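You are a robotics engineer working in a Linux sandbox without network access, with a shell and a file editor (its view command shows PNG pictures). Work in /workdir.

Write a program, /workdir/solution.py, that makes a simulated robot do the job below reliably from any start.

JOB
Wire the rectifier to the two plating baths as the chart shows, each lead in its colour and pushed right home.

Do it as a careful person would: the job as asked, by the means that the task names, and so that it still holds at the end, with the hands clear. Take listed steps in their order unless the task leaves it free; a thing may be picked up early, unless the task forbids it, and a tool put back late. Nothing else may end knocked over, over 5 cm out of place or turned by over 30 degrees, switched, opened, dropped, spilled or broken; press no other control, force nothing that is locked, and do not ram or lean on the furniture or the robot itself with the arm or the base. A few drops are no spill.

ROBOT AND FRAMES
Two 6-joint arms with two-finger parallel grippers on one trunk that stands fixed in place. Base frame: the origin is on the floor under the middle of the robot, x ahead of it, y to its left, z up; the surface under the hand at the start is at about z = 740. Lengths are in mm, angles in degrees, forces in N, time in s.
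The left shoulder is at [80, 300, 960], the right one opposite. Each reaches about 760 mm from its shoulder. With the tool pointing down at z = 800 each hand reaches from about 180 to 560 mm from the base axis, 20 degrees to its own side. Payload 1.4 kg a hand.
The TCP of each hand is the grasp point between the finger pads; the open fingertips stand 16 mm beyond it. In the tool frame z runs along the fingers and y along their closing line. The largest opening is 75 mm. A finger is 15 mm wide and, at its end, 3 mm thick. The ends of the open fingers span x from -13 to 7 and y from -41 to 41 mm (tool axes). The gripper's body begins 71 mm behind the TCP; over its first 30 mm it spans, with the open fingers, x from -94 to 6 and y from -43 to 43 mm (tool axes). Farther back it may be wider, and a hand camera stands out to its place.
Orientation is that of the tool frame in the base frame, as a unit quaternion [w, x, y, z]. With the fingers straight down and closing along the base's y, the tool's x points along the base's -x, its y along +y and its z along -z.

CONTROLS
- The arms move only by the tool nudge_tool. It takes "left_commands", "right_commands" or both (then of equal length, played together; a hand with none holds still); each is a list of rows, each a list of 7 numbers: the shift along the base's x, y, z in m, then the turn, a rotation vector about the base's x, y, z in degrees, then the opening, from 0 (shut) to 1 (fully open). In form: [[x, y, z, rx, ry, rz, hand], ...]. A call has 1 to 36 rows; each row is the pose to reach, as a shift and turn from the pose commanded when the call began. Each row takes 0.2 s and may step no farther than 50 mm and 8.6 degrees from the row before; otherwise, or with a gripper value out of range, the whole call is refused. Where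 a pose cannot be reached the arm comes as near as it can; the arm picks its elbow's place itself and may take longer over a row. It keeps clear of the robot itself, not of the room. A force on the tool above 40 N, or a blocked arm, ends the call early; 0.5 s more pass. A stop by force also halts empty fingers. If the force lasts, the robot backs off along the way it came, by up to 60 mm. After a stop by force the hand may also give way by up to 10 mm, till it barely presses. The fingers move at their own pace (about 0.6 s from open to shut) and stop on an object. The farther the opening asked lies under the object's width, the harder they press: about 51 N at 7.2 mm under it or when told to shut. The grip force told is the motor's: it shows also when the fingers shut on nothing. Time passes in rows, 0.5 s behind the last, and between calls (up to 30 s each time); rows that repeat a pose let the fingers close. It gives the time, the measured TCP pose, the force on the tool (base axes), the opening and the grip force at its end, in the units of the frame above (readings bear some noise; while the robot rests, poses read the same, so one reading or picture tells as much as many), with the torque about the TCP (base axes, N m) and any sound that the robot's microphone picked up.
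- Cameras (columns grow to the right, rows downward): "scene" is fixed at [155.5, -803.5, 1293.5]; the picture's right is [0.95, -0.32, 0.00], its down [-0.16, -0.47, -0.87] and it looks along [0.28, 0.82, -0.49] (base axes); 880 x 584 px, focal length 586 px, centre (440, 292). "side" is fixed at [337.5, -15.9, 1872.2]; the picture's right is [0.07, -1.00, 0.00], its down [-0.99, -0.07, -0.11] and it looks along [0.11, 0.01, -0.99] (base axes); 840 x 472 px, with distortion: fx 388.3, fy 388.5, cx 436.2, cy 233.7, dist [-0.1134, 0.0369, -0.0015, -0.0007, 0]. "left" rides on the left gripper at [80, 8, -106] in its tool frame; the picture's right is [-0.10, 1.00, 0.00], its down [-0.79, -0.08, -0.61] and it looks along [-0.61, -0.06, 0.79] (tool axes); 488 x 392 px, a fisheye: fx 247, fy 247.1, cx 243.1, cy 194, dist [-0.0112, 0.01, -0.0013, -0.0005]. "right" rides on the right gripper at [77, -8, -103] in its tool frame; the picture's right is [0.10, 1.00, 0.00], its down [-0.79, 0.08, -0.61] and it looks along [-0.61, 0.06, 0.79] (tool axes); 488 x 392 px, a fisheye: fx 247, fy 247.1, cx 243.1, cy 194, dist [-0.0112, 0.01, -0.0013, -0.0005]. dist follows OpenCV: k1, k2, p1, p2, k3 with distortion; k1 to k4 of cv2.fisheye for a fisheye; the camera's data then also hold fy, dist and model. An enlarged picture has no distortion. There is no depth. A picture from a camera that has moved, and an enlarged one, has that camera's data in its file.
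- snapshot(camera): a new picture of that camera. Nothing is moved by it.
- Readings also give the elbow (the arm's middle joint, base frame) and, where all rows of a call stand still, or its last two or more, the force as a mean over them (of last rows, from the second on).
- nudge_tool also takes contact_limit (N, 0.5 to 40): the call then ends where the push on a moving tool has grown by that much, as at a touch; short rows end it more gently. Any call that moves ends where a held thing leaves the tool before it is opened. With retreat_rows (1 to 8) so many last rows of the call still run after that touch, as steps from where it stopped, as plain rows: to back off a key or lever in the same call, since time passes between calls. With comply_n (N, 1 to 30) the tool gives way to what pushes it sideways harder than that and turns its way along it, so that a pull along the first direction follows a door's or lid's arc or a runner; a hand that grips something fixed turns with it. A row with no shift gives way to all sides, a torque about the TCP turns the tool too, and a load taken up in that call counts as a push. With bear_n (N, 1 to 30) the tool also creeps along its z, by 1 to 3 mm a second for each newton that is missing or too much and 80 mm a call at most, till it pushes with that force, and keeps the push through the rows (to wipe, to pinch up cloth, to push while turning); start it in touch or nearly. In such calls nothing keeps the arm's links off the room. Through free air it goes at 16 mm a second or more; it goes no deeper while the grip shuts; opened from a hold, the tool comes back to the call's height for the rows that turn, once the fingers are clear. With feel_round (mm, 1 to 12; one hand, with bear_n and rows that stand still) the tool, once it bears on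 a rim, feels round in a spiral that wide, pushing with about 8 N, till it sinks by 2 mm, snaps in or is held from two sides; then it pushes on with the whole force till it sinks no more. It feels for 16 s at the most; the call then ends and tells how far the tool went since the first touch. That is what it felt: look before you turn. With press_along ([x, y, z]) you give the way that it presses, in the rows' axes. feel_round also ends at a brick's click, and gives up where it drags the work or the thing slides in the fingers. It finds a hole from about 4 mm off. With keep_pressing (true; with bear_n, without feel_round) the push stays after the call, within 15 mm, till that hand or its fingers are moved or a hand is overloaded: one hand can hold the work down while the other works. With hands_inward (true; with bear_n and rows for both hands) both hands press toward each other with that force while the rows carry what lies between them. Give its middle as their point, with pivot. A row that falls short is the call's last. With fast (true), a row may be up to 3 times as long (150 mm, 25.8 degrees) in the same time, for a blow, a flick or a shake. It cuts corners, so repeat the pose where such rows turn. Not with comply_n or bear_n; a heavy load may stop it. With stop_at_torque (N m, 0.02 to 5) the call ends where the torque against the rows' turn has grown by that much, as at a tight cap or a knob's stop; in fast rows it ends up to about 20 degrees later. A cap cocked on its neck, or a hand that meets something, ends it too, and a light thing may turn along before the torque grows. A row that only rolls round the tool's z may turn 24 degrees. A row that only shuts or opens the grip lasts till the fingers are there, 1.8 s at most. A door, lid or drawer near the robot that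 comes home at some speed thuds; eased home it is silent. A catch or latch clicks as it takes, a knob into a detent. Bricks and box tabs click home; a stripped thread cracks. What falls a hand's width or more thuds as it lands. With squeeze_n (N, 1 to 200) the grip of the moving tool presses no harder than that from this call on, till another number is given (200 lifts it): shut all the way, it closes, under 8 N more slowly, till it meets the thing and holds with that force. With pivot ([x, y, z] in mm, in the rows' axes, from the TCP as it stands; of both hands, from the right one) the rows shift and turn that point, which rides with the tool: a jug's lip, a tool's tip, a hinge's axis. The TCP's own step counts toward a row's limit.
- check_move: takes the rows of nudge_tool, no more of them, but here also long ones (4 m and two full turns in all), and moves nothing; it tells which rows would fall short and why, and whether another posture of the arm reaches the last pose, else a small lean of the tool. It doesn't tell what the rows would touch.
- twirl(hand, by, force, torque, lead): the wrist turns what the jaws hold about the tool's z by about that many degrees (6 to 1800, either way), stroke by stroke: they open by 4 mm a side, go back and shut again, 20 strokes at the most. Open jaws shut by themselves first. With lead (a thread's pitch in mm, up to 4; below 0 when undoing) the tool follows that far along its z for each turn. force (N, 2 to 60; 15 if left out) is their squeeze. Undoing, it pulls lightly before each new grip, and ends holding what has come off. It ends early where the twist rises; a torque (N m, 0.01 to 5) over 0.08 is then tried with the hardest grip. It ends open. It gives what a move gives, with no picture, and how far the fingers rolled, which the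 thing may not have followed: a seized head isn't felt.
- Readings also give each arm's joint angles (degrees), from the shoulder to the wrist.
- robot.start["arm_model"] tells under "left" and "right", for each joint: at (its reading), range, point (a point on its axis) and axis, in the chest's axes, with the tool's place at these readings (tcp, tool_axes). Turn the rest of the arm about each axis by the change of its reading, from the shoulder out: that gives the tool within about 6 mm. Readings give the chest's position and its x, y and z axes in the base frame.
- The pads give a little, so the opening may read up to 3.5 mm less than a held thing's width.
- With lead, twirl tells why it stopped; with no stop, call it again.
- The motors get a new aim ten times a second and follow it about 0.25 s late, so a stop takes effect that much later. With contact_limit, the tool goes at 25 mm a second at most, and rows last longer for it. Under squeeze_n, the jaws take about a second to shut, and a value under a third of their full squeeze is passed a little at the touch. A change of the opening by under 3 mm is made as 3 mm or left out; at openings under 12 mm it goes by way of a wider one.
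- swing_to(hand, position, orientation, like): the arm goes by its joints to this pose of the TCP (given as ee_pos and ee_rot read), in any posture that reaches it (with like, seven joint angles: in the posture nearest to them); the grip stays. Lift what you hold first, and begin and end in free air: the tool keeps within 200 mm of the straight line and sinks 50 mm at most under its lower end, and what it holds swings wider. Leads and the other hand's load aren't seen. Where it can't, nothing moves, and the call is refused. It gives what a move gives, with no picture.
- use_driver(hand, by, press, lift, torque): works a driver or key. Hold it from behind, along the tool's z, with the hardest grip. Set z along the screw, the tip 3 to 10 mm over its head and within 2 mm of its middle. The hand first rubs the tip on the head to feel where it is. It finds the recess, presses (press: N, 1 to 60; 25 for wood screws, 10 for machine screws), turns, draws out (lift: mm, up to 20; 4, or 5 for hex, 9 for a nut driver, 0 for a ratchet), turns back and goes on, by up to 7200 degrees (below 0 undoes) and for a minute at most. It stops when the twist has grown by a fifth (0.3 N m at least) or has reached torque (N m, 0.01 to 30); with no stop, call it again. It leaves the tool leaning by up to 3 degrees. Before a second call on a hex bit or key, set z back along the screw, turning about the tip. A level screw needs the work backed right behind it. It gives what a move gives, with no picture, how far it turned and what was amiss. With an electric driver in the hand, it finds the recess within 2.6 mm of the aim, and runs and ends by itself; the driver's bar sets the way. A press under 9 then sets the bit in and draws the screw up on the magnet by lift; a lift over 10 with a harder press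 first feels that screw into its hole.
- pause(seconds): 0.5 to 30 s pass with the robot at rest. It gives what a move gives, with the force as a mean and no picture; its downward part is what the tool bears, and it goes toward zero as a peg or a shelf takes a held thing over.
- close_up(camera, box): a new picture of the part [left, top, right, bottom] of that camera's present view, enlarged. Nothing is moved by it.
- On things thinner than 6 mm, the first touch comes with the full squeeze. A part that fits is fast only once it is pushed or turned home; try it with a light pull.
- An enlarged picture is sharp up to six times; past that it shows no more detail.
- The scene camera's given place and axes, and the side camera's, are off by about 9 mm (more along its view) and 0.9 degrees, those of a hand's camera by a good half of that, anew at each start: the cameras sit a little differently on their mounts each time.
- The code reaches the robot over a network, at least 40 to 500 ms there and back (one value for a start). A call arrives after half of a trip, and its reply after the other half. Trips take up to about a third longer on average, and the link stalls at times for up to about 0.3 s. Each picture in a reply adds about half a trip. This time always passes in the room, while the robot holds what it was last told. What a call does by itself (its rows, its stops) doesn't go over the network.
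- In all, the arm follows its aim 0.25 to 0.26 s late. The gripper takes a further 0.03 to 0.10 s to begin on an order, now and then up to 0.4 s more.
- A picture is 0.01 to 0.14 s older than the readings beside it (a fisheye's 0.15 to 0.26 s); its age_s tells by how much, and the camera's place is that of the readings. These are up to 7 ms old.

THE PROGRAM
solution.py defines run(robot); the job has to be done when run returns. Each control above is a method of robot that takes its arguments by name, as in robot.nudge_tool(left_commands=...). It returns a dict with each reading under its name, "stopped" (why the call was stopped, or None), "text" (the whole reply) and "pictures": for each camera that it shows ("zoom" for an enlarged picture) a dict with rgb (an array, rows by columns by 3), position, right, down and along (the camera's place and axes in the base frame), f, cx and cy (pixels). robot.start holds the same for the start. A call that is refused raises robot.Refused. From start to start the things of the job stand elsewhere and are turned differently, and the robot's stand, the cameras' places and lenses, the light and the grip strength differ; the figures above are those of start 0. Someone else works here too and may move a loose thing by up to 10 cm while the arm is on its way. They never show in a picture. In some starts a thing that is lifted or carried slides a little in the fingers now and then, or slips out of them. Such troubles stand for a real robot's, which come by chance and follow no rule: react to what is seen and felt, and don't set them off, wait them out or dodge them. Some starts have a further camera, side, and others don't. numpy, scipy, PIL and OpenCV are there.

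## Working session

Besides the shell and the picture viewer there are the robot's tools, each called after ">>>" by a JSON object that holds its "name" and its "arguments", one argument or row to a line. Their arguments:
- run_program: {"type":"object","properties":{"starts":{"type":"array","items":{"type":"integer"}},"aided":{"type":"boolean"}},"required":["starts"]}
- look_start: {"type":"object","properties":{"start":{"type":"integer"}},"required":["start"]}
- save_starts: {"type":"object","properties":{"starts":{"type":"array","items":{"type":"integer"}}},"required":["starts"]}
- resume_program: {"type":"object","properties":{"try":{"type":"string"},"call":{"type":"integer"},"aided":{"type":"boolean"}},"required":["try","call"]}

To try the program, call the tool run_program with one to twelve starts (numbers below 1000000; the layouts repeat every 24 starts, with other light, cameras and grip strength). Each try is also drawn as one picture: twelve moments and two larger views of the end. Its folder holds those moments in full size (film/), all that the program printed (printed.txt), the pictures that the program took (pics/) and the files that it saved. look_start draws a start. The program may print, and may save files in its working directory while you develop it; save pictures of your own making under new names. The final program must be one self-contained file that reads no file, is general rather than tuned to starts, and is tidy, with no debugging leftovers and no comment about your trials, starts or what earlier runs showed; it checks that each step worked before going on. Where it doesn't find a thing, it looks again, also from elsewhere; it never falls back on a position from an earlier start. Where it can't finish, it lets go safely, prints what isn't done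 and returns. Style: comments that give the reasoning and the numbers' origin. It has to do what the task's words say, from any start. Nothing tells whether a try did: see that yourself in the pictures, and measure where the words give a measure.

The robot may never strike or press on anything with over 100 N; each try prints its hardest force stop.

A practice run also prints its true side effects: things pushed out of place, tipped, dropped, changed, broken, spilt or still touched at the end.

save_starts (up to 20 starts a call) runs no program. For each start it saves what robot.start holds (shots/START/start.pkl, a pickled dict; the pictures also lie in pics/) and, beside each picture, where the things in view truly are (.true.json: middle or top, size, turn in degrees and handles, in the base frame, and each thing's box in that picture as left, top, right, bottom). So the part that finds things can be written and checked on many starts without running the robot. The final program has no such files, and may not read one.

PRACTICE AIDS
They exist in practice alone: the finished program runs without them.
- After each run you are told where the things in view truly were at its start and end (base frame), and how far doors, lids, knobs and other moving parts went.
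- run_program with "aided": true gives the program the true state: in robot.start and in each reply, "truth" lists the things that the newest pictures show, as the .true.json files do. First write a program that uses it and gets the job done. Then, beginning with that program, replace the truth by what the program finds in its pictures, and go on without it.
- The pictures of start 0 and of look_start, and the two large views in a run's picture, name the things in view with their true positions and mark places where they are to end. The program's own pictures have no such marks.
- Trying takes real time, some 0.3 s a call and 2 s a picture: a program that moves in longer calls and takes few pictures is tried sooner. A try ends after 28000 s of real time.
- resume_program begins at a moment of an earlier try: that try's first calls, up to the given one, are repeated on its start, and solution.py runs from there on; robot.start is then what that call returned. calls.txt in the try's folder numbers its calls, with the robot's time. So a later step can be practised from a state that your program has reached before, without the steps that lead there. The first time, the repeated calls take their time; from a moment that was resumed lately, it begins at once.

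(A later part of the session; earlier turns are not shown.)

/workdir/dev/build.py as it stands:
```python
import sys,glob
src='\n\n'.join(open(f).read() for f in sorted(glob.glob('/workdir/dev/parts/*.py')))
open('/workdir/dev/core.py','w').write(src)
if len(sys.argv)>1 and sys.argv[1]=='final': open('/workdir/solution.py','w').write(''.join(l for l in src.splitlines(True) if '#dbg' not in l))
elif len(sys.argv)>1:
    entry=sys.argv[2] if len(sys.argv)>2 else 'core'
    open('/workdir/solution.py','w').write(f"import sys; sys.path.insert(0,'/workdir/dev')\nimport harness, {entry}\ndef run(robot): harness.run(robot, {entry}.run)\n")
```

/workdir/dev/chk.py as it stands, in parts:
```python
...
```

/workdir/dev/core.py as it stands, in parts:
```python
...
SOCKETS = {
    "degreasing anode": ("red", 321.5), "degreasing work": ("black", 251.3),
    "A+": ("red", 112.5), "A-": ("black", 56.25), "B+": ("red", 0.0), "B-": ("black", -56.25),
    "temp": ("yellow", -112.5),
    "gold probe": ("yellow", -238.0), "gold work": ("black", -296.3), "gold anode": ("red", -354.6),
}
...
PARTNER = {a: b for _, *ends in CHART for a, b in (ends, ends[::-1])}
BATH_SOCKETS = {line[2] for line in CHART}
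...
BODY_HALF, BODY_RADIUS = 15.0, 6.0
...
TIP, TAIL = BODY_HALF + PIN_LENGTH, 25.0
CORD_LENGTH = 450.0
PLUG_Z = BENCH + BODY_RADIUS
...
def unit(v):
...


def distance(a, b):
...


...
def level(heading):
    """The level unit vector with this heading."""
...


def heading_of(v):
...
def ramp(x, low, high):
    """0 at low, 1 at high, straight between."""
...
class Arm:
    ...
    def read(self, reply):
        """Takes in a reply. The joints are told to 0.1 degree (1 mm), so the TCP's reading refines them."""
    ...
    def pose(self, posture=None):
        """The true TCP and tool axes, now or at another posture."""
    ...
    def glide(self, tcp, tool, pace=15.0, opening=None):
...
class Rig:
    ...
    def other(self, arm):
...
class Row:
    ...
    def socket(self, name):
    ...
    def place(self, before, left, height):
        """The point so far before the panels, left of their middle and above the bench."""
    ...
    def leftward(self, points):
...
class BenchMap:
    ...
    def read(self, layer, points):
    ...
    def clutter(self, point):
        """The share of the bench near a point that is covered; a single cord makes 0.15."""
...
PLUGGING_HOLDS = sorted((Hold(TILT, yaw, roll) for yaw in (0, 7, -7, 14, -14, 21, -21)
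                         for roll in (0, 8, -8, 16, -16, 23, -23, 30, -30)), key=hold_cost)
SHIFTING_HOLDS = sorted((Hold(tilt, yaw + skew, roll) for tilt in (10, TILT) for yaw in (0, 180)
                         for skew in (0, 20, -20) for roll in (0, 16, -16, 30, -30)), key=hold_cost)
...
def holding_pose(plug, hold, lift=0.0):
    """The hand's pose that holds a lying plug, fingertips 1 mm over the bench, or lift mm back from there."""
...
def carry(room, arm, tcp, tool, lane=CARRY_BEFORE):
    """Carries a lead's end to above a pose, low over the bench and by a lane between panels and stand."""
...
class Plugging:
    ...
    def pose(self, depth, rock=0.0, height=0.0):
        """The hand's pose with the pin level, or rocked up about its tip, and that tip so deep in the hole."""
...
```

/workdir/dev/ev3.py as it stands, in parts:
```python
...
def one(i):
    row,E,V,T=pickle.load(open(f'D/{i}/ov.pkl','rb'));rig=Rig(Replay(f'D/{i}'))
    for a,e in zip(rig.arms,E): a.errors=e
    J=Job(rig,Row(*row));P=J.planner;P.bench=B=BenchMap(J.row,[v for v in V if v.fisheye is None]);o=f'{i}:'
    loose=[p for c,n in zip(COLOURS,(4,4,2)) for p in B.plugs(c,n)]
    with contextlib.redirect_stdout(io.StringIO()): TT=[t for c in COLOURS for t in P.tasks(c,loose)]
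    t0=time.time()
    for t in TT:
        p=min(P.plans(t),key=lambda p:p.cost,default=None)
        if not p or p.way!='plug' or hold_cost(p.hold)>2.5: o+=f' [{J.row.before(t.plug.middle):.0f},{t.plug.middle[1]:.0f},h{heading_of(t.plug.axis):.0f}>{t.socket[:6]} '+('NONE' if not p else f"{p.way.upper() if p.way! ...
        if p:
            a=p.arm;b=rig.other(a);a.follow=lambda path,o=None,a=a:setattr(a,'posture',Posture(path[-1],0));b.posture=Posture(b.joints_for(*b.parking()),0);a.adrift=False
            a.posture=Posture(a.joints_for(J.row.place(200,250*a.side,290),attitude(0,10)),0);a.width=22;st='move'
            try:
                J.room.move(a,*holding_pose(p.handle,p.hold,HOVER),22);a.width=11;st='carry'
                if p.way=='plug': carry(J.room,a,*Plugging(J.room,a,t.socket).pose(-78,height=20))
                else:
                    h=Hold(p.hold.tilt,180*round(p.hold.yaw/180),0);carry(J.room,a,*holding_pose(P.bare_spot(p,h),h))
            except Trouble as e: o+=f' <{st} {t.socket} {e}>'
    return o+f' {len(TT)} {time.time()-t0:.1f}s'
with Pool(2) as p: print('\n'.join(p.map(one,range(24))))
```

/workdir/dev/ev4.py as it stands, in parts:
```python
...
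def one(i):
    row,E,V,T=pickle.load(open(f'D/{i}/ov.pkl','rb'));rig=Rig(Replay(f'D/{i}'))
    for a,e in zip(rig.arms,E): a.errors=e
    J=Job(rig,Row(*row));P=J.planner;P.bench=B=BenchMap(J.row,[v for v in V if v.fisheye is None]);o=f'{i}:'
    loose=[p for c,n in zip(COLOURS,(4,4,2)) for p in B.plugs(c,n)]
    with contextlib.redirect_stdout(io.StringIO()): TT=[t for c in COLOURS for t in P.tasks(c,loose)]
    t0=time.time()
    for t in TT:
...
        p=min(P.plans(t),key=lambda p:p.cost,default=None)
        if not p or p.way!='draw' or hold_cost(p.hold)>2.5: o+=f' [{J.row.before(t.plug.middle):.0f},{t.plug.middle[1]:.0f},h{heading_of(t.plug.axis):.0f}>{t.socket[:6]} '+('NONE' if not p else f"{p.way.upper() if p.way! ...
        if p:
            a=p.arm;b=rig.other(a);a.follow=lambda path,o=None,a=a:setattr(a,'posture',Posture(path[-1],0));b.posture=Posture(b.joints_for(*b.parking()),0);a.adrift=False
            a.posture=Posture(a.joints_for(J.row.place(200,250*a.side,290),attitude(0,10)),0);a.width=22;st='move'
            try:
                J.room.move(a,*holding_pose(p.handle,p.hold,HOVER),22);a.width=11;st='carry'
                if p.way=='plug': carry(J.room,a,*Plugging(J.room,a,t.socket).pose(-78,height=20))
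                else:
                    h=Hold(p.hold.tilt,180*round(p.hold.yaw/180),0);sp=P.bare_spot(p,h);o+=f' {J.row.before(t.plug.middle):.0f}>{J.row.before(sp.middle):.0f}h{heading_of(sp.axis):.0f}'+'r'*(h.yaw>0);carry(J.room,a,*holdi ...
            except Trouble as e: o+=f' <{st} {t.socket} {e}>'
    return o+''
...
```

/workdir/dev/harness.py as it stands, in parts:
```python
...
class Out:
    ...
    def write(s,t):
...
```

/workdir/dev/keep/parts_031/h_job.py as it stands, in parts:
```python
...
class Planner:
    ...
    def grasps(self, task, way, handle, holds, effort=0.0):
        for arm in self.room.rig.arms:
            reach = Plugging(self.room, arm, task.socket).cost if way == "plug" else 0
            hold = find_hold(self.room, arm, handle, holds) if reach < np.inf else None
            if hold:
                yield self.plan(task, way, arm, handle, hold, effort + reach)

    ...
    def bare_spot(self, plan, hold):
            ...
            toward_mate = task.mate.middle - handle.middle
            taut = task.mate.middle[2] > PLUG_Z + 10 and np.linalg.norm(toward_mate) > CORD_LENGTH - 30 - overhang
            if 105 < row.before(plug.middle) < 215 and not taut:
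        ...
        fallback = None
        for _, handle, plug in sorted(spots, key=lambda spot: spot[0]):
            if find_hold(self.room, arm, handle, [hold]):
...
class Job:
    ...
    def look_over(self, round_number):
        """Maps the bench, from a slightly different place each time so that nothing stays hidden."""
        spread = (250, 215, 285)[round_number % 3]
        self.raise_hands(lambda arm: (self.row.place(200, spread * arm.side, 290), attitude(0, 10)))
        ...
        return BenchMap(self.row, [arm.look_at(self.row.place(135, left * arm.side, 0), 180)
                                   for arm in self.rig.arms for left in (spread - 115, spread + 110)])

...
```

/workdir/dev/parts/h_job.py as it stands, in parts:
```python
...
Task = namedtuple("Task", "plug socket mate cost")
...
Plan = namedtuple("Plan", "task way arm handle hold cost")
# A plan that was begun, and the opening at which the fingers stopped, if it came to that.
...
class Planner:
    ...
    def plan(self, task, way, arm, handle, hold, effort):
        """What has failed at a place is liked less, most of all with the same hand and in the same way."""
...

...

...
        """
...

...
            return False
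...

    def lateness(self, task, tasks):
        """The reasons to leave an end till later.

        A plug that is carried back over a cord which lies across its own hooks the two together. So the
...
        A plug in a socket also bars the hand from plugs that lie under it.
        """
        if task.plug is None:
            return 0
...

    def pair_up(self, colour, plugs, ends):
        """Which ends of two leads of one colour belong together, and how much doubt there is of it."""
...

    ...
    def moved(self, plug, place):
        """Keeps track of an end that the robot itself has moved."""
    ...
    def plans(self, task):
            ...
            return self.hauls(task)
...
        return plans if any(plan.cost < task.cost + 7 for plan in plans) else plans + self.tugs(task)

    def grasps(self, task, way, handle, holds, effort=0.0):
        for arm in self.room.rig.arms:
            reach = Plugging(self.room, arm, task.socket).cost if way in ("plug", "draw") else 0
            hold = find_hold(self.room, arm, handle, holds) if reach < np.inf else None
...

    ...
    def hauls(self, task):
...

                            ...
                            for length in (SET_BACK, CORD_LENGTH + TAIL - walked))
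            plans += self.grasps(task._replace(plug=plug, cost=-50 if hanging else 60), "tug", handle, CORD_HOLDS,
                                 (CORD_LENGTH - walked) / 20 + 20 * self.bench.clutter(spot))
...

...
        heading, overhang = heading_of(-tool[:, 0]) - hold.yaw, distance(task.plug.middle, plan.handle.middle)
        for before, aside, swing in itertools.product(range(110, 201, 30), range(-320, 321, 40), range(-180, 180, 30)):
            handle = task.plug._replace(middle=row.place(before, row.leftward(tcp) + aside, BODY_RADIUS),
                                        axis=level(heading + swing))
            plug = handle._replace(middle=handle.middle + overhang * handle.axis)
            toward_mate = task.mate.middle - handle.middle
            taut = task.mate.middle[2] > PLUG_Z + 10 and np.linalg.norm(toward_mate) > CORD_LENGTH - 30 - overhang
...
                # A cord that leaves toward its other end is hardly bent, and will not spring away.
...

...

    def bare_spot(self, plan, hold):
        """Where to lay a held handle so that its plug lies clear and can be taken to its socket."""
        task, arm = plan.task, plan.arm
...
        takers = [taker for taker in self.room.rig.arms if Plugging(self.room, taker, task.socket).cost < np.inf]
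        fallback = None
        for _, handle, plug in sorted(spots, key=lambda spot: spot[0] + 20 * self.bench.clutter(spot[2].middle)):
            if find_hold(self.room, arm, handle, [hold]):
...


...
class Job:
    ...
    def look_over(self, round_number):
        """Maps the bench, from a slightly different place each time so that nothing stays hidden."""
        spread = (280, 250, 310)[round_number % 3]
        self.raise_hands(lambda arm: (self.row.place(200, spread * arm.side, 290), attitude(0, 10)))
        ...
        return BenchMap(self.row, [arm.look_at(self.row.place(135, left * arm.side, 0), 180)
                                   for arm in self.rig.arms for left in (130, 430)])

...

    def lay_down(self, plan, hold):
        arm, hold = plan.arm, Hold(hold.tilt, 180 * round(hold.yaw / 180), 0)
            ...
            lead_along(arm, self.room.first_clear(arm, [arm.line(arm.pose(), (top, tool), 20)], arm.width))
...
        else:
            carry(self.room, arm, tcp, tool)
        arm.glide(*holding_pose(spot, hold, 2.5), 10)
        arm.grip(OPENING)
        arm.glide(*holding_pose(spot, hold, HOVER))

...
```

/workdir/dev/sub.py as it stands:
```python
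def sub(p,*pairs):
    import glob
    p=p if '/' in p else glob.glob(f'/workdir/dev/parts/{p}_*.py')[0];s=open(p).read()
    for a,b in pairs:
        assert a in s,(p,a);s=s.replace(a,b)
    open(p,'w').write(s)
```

>>> {"name": "run_program", "arguments": {
  "starts": [114,121,110,120],
  "aided": true
}}

```text
start 114: the program ran to its end; ended at 1122 s after 744 calls; force stops 0; side effects: none; picture: runs/033_start114/film.png
truly, at the start (base frame, mm): red lead middle [424.0, 33.0, 744.0]; red plug middle [451.0, 277.0, 746.0], turned 57.0 degrees; red plug middle [407.0, -206.0, 750.0], turned 169.0 degrees; black lead middle [369.0, 46.0, 742.0]; black plug middle [352.0, 297.0, 746.0], turned 85.0 degrees; black plug middle [386.0, -206.0, 746.0], turned 78.0 degrees; yellow lead middle [431.0, -196.0, 742.0]; yellow plug middle [432.0, 56.0, 746.0], turned 53.0 degrees; yellow plug middle [448.0, -447.0, 746.0], turned 96.0 degrees; black lead middle [307.0, -184.0, 742.0]; black plug middle [323.0, 67.0, 746.0], turned 80.0 degrees; black plug middle [291.0, -435.0, 746.0], turned 68.0 degrees; red lead middle [434.0, -152.0, 743.0]; red plug middle [486.0, 91.0, 746.0], turned 164.0 degrees; red plug middle [387.0, -394.0, 746.0], turned 74.0 degrees
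truly, at the end (base frame, mm): red lead middle [409.0, 188.0, 761.0]; red plug middle [529.0, 270.0, 785.0], turned -44.0 degrees; red plug middle [529.0, 62.0, 785.0], turned -91.0 degrees; black lead middle [401.0, 99.0, 761.0]; black plug middle [529.0, 200.0, 785.0], turned -13.0 degrees; black plug middle [529.0, 6.0, 785.0], turned -19.0 degrees; yellow lead middle [505.0, -308.0, 784.0]; yellow plug middle [529.0, -162.0, 785.0], turned -86.0 degrees; yellow plug middle [529.0, -288.0, 785.0], turned 114.0 degrees; black lead middle [406.0, -234.0, 761.0]; black plug middle [529.0, -106.0, 785.0], turned 62.0 degrees; black plug middle [525.0, -345.0, 785.0], turned -71.0 degrees; red lead middle [438.0, -233.0, 757.0]; red plug middle [529.0, -50.0, 785.0], turned -42.0 degrees; red plug middle [526.0, -403.0, 785.0], turned -126.0 degrees

start 121: the program ran to its end; ended at 1657 s after 960 calls; force stops 1, the hardest at 40 N; side effects: none; picture: runs/033_start121/film.png
truly, at the start (base frame, mm): red lead middle [383.0, 166.0, 743.0]; red plug middle [325.0, 411.0, 746.0], turned -9.0 degrees; red plug middle [440.0, -79.0, 746.0], turned 84.0 degrees; black lead middle [334.0, 161.0, 742.0]; black plug middle [379.0, 409.0, 746.0], turned 89.0 degrees; black plug middle [294.0, -87.0, 746.0], turned 72.0 degrees; yellow lead middle [455.0, -87.0, 742.0]; yellow plug middle [461.0, 165.0, 746.0], turned 77.0 degrees; yellow plug middle [448.0, -339.0, 746.0], turned 92.0 degrees; black lead middle [302.0, -131.0, 743.0]; black plug middle [299.0, 120.0, 746.0], turned -89.0 degrees; black plug middle [294.0, -383.0, 746.0], turned 42.0 degrees; red lead middle [341.0, 10.0, 743.0]; red plug middle [326.0, 262.0, 746.0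], turned -83.0 degrees; red plug middle [351.0, -242.0, 746.0], turned 74.0 degrees
truly, at the end (base frame, mm): red lead middle [353.0, 259.0, 760.0]; red plug middle [479.0, 370.0, 785.0], turned -57.0 degrees; red plug middle [479.0, 162.0, 785.0], turned 162.0 degrees; black lead middle [389.0, 151.0, 759.0]; black plug middle [479.0, 300.0, 785.0], turned -71.0 degrees; black plug middle [479.0, 106.0, 785.0], turned 128.0 degrees; yellow lead middle [467.0, -172.0, 788.0]; yellow plug middle [476.0, -62.0, 785.0], turned 90.0 degrees; yellow plug middle [479.0, -187.0, 785.0], turned 117.0 degrees; black lead middle [401.0, -85.0, 763.0]; black plug middle [479.0, -6.0, 785.0], turned -90.0 degrees; black plug middle [477.0, -245.0, 785.0], turned 64.0 degrees; red lead middle [388.0, -134.0, 758.0]; red plug middle [479.0, 50.0, 785.0], turned 7.0 degrees; red plug middle [475.0, -303.0, 785.0], turned 91.0 degrees

start 110: the program ran to its end; ended at 1131 s after 623 calls; force stops 0; side effects: none; picture: runs/033_start110/film.png
truly, at the start (base frame, mm): red lead middle [425.0, 96.0, 742.0]; red plug middle [397.0, 346.0, 746.0], turned 93.0 degrees; red plug middle [468.0, -150.0, 746.0], turned 50.0 degrees; black lead middle [283.0, 44.0, 742.0]; black plug middle [289.0, 295.0, 746.0], turned 93.0 degrees; black plug middle [254.0, -207.0, 746.0], turned 78.0 degrees; yellow lead middle [438.0, -48.0, 743.0]; yellow plug middle [456.0, 194.0, 746.0], turned 125.0 degrees; yellow plug middle [426.0, -287.0, 746.0], turned -179.0 degrees; black lead middle [329.0, -60.0, 743.0]; black plug middle [385.0, 186.0, 746.0], turned 57.0 degrees; black plug middle [233.0, -291.0, 746.0], turned -111.0 degrees; red lead middle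 [303.0, -151.0, 742.0]; red plug middle [322.0, 100.0, 746.0], turned 88.0 degrees; red plug middle [285.0, -402.0, 746.0], turned 83.0 degrees
truly, at the end (base frame, mm): red lead middle [354.0, 219.0, 760.0]; red plug middle [479.0, 320.0, 785.0], turned -37.0 degrees; red plug middle [479.0, 112.0, 785.0], turned -98.0 degrees; black lead middle [351.0, 149.0, 761.0]; black plug middle [479.0, 250.0, 785.0], turned 41.0 degrees; black plug middle [479.0, 56.0, 785.0], turned -7.0 degrees; yellow lead middle [357.0, -204.0, 759.0]; yellow plug middle [479.0, -112.0, 785.0], turned -59.0 degrees; yellow plug middle [479.0, -237.0, 785.0], turned -118.0 degrees; black lead middle [356.0, -177.0, 760.0]; black plug middle [479.0, -56.0, 785.0], turned -33.0 degrees; black plug middle [479.0, -295.0, 785.0], turned 149.0 degrees; red lead middle [382.0, -180.0, 769.0]; red plug middle [479.0, 0.0, 785.0], turned 125.0 degrees; red plug middle [479.0, -353.0, 785.0], turned -120.0 degrees

start 120: the program ran to its end; ended at 1004 s after 588 calls; force stops 0; side effects: none; picture: runs/033_start120/film.png
truly, at the start (base frame, mm): red lead middle [512.0, 157.0, 743.0]; red plug middle [503.0, 406.0, 746.0], turned 156.0 degrees; red plug middle [505.0, -95.0, 746.0], turned -1.0 degrees; black lead middle [378.0, 120.0, 742.0]; black plug middle [388.0, 352.0, 746.0], turned 152.0 degrees; black plug middle [337.0, -119.0, 746.0], turned 95.0 degrees; yellow lead middle [501.0, 70.0, 743.0]; yellow plug middle [483.0, 312.0, 746.0], turned -31.0 degrees; yellow plug middle [484.0, -179.0, 746.0], turned 113.0 degrees; black lead middle [316.0, -136.0, 742.0]; black plug middle [289.0, 115.0, 746.0], turned 88.0 degrees; black plug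 middle [342.0, -387.0, 746.0], turned 78.0 degrees; red lead middle [383.0, 16.0, 743.0]; red plug middle [299.0, 231.0, 746.0], turned 28.0 degrees; red plug middle [342.0, -223.0, 746.0], turned 71.0 degrees
truly, at the end (base frame, mm): red lead middle [404.0, 211.0, 760.0]; red plug middle [529.0, 320.0, 785.0], turned -52.0 degrees; red plug middle [529.0, 112.0, 785.0], turned 142.0 degrees; black lead middle [401.0, 152.0, 763.0]; black plug middle [529.0, 250.0, 785.0], turned -23.0 degrees; black plug middle [529.0, 56.0, 785.0], turned 109.0 degrees; yellow lead middle [409.0, -199.0, 759.0]; yellow plug middle [529.0, -112.0, 785.0], turned -44.0 degrees; yellow plug middle [529.0, -237.0, 785.0], turned -128.0 degrees; black lead middle [407.0, -180.0, 760.0]; black plug middle [529.0, -56.0, 785.0], turned -8.0 degrees; black plug middle [529.0, -295.0, 785.0], turned 172.0 degrees; red lead middle [433.0, -180.0, 770.0]; red plug middle [529.0, 0.0, 785.0], turned -129.0 degrees; red plug middle [529.0, -353.0, 785.0], turned -136.0 degrees
```

```bash
cd /workdir && python3 dev/chk.py 033; for s in 114 121 110 120; do dev/o 033 $s | grep plan | awk '{printf "%s:%s ",$1,$3} END{print ""}'; done; cd runs; python3 /workdir/dev/sheet.py /workdir/v/a.png 3 600 $(for s in 114 121 110 120; do ls 033_start$s/d/*map.jpg | sed -n '3p;6p;$p'; done)
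```

```text
033_start110 home 20 laid 2 lined 10 sways 3 F 21 14 14 21 14 14 14 21 19 14 |  623 wall 1843 cpu 189
      276 Starting this step over: the right hand has no proper hold (opening 0.0 mm).
033_start114 home 18 laid 0 lined 10 sways 1 F 19 19 16 14 14 14 16 14 16 |  744 wall 1981 cpu 155
      212    > stopped in row 4 (right hand): the arm was blocked; the commanded pose is now the measured one
      248    > stopped in row 5 (right hand): the arm was blocked; the commanded pose is now the measured one
      255 The red plug is short of home in gold anode.
      378    > stopped in row 4 (right hand): the arm was blocked; the commanded pose is now the measured one
      420 Starting this step over: the right hand has no proper hold (opening 1.2 mm).
      706    > stopped in row 6 (right hand): the arm was blocked; the commanded pose is now the measured one
      713 The black plug is short of home in gold work.
      744 Not done: no plug is right home in gold work.
033_start120 home 20 laid 1 lined 10 sways 1 F 21 21 16 14 11 14 14 16 14 11 |  588 wall 1669 cpu 152
033_start121 home 15 laid 3 lined 10 sways 2 F 19 21 21 14 14 21 24 14 11 21 |  960 wall 2956 cpu 196
      211    > stopped in row 4 (right hand): the arm was blocked; the commanded pose is now the measured one
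      259 The red plug is short of home in gold anode.
      349    > stopped in row 4 (right hand): the arm was blocked; the commanded pose is now the measured one
      364    > stopped in row 3 (right hand): the force on the tool passed its limit at 40 N (the readings are from after the stop); th
      383    > stopped in row 6 (right hand): the arm was blocked; the commanded pose is now the measured one
      390 The black plug is short of home in gold work.
      408 Starting this step over: the right hand has no proper hold (opening 1.2 mm).
      556    > stopped in row 5 (right hand): the arm was blocked; the commanded pose is now the measured one
      610 The yellow plug is short of home in temp.
      667 Starting this step over: the right hand has no proper hold (opening 14.8 mm).
      686 Starting this step over: the right hand has no proper hold (opening 0.0 mm).
      884    > stopped in row 6 (right hand): the arm was blocked; the commanded pose is now the measured one
      891 The yellow plug is short of home in temp.
      940 The black plug is short of home in gold work.
      960 Not done: no plug is right home in temp, gold work.
65:plug 114:plug 169:plug 264:plug 315:plug 411:plug 430:plug 471:plug 513:plug 565:plug 606:plug 
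65:plug 119:plug 173:plug 267:plug 316:plug 399:plug 418:plug 458:plug 506:plug 618:plug 658:plug 677:plug 696:shift 720:shift 744:plug 778:plug 
65:plug 125:plug 170:plug 217:plug 266:plug 286:shift 311:plug 360:plug 404:plug 450:plug 492:plug 535:shift 558:plug 
65:plug 117:plug 175:plug 222:plug 271:shift 293:plug 344:plug 384:plug 426:plug 475:plug 520:plug 
```

View /workdir/v/a.png

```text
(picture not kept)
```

```bash
cd /workdir/dev && python3 - <<'E'
from sub import sub
s=open('parts/h_job.py').read()
def cut(a,b): return s[s.index(a):s.index(b)]
sub('f',('''DRAW_BEFORE = 165.0                         # mid-bench, which brings a dragged end away from panels and edge
''',''))
sub('h',(cut('    def draw_out','    def lay_down'),''),
('''            if plan.way == "plug" and plugging.name in BATH_SOCKETS and PARTNER[plugging.name] not in self.seated:
                self.draw_out(plan.arm, plan.task.mate)
''',''),
(cut('# How a task is taken on.','Plan = namedtuple'),'''# How a task is taken on. The way is "plug", or else one that only brings the plug to a better place:
# "draw" takes the whole lead along to one side, "shift" takes the plug by its body, "tug" by its cord.
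# The handle is the plug, or a stand-in for it on the cord.
'''),
(cut('    def lateness','    def pair_up'),'''    def sorted_place(self, task):
        """How far to the left the rectifier's end of this lead and its bath's end should lie beforehand.

        The first is nearly level with its socket, as far as the second stays 90 mm from the bench's end.
        """
        side = np.sign(SOCKETS[task.socket][1])
        inner = np.clip(SOCKETS[PARTNER[task.socket]][1] - 20 * side, -60, 60)
        return inner, inner + side * (CORD_LENGTH + 2 * TAIL)

    def needs_drawing(self, task):
        """Whether this is the bath's end of a loose lead that still reaches into the other bath's side."""
        if task.socket not in BATH_SOCKETS or PARTNER[task.socket] in self.seated or len(self.attempts) >= 10:
            return False
        inner, outer = self.sorted_place(task)
        return (inner - self.row.leftward(task.mate.middle)) * np.sign(outer) > 45

    def lateness(self, task, tasks):
        """The reasons to leave an end till later.

        A plug that is carried back over a cord which lies across its own hooks the two together. So the
        leads are first drawn lengthwise to their own sides. Then the rectifier is filled from the outside
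        in and the baths from the inside out, which lays no cord across a plug that has yet to be taken.
        A plug in a socket also bars the hand from plugs that lie under it.
        """
        if task.plug is None:
            return 0
        before, left = self.row.before(task.plug.middle), SOCKETS[task.socket][1]
        if self.needs_drawing(task):
            return -25 - before / 25
        barring = any(other is not task and other.plug and self.row.before(other.plug.middle) < 75
                      and abs(self.row.leftward(other.plug.middle) - left) < 80 for other in tasks)
        return abs(left) / (12 if task.socket in BATH_SOCKETS else -12) + before / 80 + 16 * barring

'''),
('cost=-15 if hanging else 60','cost=-50 if hanging else 60'),
('''        plans = [*self.grasps(task, "plug", task.plug, PLUGGING_HOLDS),
                 *self.grasps(task, "shift", task.plug, SHIFTING_HOLDS, 9)]
''','''        way, holds = ("draw", SHIFTING_HOLDS) if self.needs_drawing(task) else ("plug", PLUGGING_HOLDS)
        plans = [*self.grasps(task, way, task.plug, holds), *self.grasps(task, "shift", task.plug, SHIFTING_HOLDS, 9)]
'''),
('''.cost if way == "plug" else 0''','''.cost if way in ("plug", "draw") else 0'''),
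(cut('    def bare_spot','        takers = '),'''    def spots_nearby(self, plan, hold):
        """Yields places in mid-bench for a held handle: their cost, the handle there and its plug."""
        task, row = plan.task, self.row
        tcp, tool = plan.arm.pose()
        heading, overhang = heading_of(-tool[:, 0]) - hold.yaw, distance(task.plug.middle, plan.handle.middle)
        for before, aside, swing in itertools.product(range(110, 201, 30), range(-320, 321, 40), range(-180, 180, 30)):
            handle = task.plug._replace(middle=row.place(before, row.leftward(tcp) + aside, BODY_RADIUS),
                                        axis=level(heading + swing))
            plug = handle._replace(middle=handle.middle + overhang * handle.axis)
            toward_mate = task.mate.middle - handle.middle
            taut = task.mate.middle[2] > PLUG_Z + 10 and np.linalg.norm(toward_mate) > CORD_LENGTH - 30 - overhang
            if 105 < row.before(plug.middle) < 215 and abs(row.leftward(plug.middle)) < 560 and not taut:
                # A cord that leaves toward its other end is hardly bent, and will not spring away.
                yield abs(aside) / 150 + abs(swing) / 90 + unit(toward_mate) @ plug.axis, handle, plug

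    def spots_aside(self, task):
        """The same for a lead that is drawn out. The leads keep their order, but come away from the panels."""
        row, outer = self.row, self.sorted_place(task)[1]
        lane = 90 + 0.55 * row.before(task.plug.middle)
        for before, swing in itertools.product(range(70, 236, 15), (0, 20, -20)):
            plug = task.plug._replace(middle=row.place(before, outer, BODY_RADIUS),
                                      axis=level(row.heading + 90 * np.sign(outer) + swing))
            near = sum(ramp(distance(other.middle, plug.middle), 70, 30) for other in self.loose if other is not task.plug)
            yield abs(before - lane) / 40 + abs(swing) / 20 + 2 * near, plug, plug

    def bare_spot(self, plan, hold):
        """Where to lay a held handle so that its plug lies clear and can be taken to its socket."""
        task, arm = plan.task, plan.arm
        spots = self.spots_aside(task) if plan.way == "draw" else self.spots_nearby(plan, hold)
'''),
('''sorted(spots, key=lambda spot: spot[0]):''','''sorted(spots, key=lambda spot: spot[0] + 20 * self.bench.clutter(spot[2].middle)):'''),
('''            near = sum(ramp(distance(other.middle, plug.middle), 70, 30) for other in self.loose if other is not task.plug)
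            yield abs(before - lane) / 40 + abs(swing) / 20 + 2 * near, plug, plug
''','''            under_cord = max(self.bench.clutter(plug.middle - back * plug.axis) for back in (30, 60, 90))
            yield abs(before - lane) / 40 + abs(swing) / 20 + 20 * under_cord, plug, plug
'''),
('''        carry(self.room, arm, tcp, tool)
        arm.glide(*holding_pose(spot, hold, 2.5), 10)
''','''        if plan.way == "draw":
            carry(self.room, arm, tcp, tool, self.row.before(spot.middle))
            mate = plan.task.mate
            self.planner.moved(mate, spot.middle + (CORD_LENGTH + 2 * TAIL) * unit(mate.middle - spot.middle))
        else:
            carry(self.room, arm, tcp, tool)
        arm.glide(*holding_pose(spot, hold, 2.5), 10)
'''),
('(250, 215, 285)','(280, 250, 310)'),('(spread - 115, spread + 110)','(130, 430)'))
E
python3 build.py dev; cd ..; python3 - <<'E'
s=open('/workdir/dev/ev3.py').read()
s=s.replace("        p=min(P.plans(t)","        if not P.needs_drawing(t): continue\n        p=min(P.plans(t)").replace("p.way!='plug' or hold_cost","p.way!='draw' or hold_cost").replace("carry(J.room,a,*holding_pose(P.bare_spot(p,h),h))","sp=P.bare_spot(p,h);o+=f' {J.row.before(t.plug.middle):.0f}>{J.row.before(sp.middle):.0f}h{heading_of(sp.axis):.0f}'+'r'*(h.yaw>0);carry(J.room,a,*holding_pose(sp,h),J.row.before(sp.middle))").replace("f' {len(TT)} {time.time()-t0:.1f}s'","''")
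open('/workdir/dev/ev4.py','w').write(s)
E
python3 dev/ev4.py
```

```text
0: 198>145h-90r 36>115h90 199>205h-90 151>175h90 56>115h-90
1: 140>160h-90 165>175h90 197>235h-90 113>145h90 41>115h-90
2: 99>145h91 241>220h-89 152>175h91 136>160h-89
3: 17>100h-89 48>115h91 242>220h-89 114>160h91 156>175h-89
4: 109>145h-90 31>100h110r 259>235h-90 203>205h90 45>115h-90
5: 31>100h-90 31>100h90 164>205h-90 224>220h90 119>130h-90
6: 191>205h-90 149>175h90 161>190h-90 193>190h90 30>100h-90
7: 220>190h-90 90>145h90 268>235h-90 148>175h90 110>145h-90
8: 154>175h-90 68>130h90 203>205h-90 204>205h90 86>130h-90
9: 31>100h-89 133>160h91 195>205h-89 221>205h91 137>160h-89
10: 88>145h-91 185>190h89 207>175h-91 112>145h89 24>100h-91
11: 169>190h90 242>205h-90 252>235h90 63>130h-90
12: 36>85h-89 -6>85h91 127>160h-89 187>190h91 98>145h-89
13: 127>160h-89 84>130h91 265>235h-89 143>175h91 127>160h-89
14: 206>160h-89 92>145h91 [255,-287,h-125>gold w DRAW0,-30] 255>235h-89 202>205h91 65>130h-89
15: 116>160h-90 98>145h90 250>220h-90 221>205h90 79>130h-90
16: 178>220h-90 102>145h90 212>205h-90 258>235h110r 73>130h-90
17: 167>190h-90 89>145h90 244>220h-90 221>205h90r 61>130h-90
18: 153>175h-90 89>145h90 250>235h-90 188>190h90 93>145h-90
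19: 115>160h-90 67>130h90 227>220h-90 215>205h90 46>115h-90
20: 156>190h-90 84>130h90 244>220h-90 252>220h90 168>160h-110r
21: 132>160h-90 140>160h90 198>205h-90 197>205h90 70>130h-90
22: 82>160h-90 [9,383,h77>degrea TUG-20,0] 9>140h82 245>220h-90 259>235h90 121>160h-90
23: 166>190h-90 103>145h90 157>190h-90 262>235h90 110>145h-90
```

```bash
cd /workdir; ls; ls dev dev/parts dev/keep; wc -l dev/parts/*.py; cat dev/build.py; cat solution.py | head -30
```

```text
D
dev
pics
runs
shots
solution.py
start0
v
dev:
__pycache__
ba0.py
build.py
cache.py
cal0.pkl
cal0.py
cal20.pkl
cal7.pkl
chk.py
collect1.py
core.py
depths.py
desync.py
ends.py
ev1.py
ev2.py
ev3.py
ev4.py
f_job_old.txt
fit0.py
fit1.py
fore.py
harness.py
keep
lag.py
lib0.py
mates.py
miss.py
o
off.py
parts
picks.py
plan1.py
plot.py
probes.py
pushes.py
rob1.py
s
seatmove.py
sheet.py
sock0.py
sub.py
tr.py
x1.py
x2.py
x2.txt
x3.py
x4.py
x5.py
zs.py

dev/keep:
parts_031
solution_031.py

dev/parts:
a_head.py
b_arm.py
c_survey.py
d_sight.py
e_room.py
f_hold.py
g_plug.py
h_job.py
  111 dev/parts/a_head.py
  357 dev/parts/b_arm.py
  240 dev/parts/c_survey.py
  202 dev/parts/d_sight.py
   98 dev/parts/e_room.py
   92 dev/parts/f_hold.py
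  205 dev/parts/g_plug.py
  406 dev/parts/h_job.py
 1711 total
import sys,glob
src='\n\n'.join(open(f).read() for f in sorted(glob.glob('/workdir/dev/parts/*.py')))
open('/workdir/dev/core.py','w').write(src)
if len(sys.argv)>1 and sys.argv[1]=='final': open('/workdir/solution.py','w').write(''.join(l for l in src.splitlines(True) if '#dbg' not in l))
elif len(sys.argv)>1:
    entry=sys.argv[2] if len(sys.argv)>2 else 'core'
    open('/workdir/solution.py','w').write(f"import sys; sys.path.insert(0,'/workdir/dev')\nimport harness, {entry}\ndef run(robot): harness.run(robot, {entry}.run)\n")
import sys; sys.path.insert(0,'/workdir/dev')
import harness, core
def run(robot): harness.run(robot, core.run)
```

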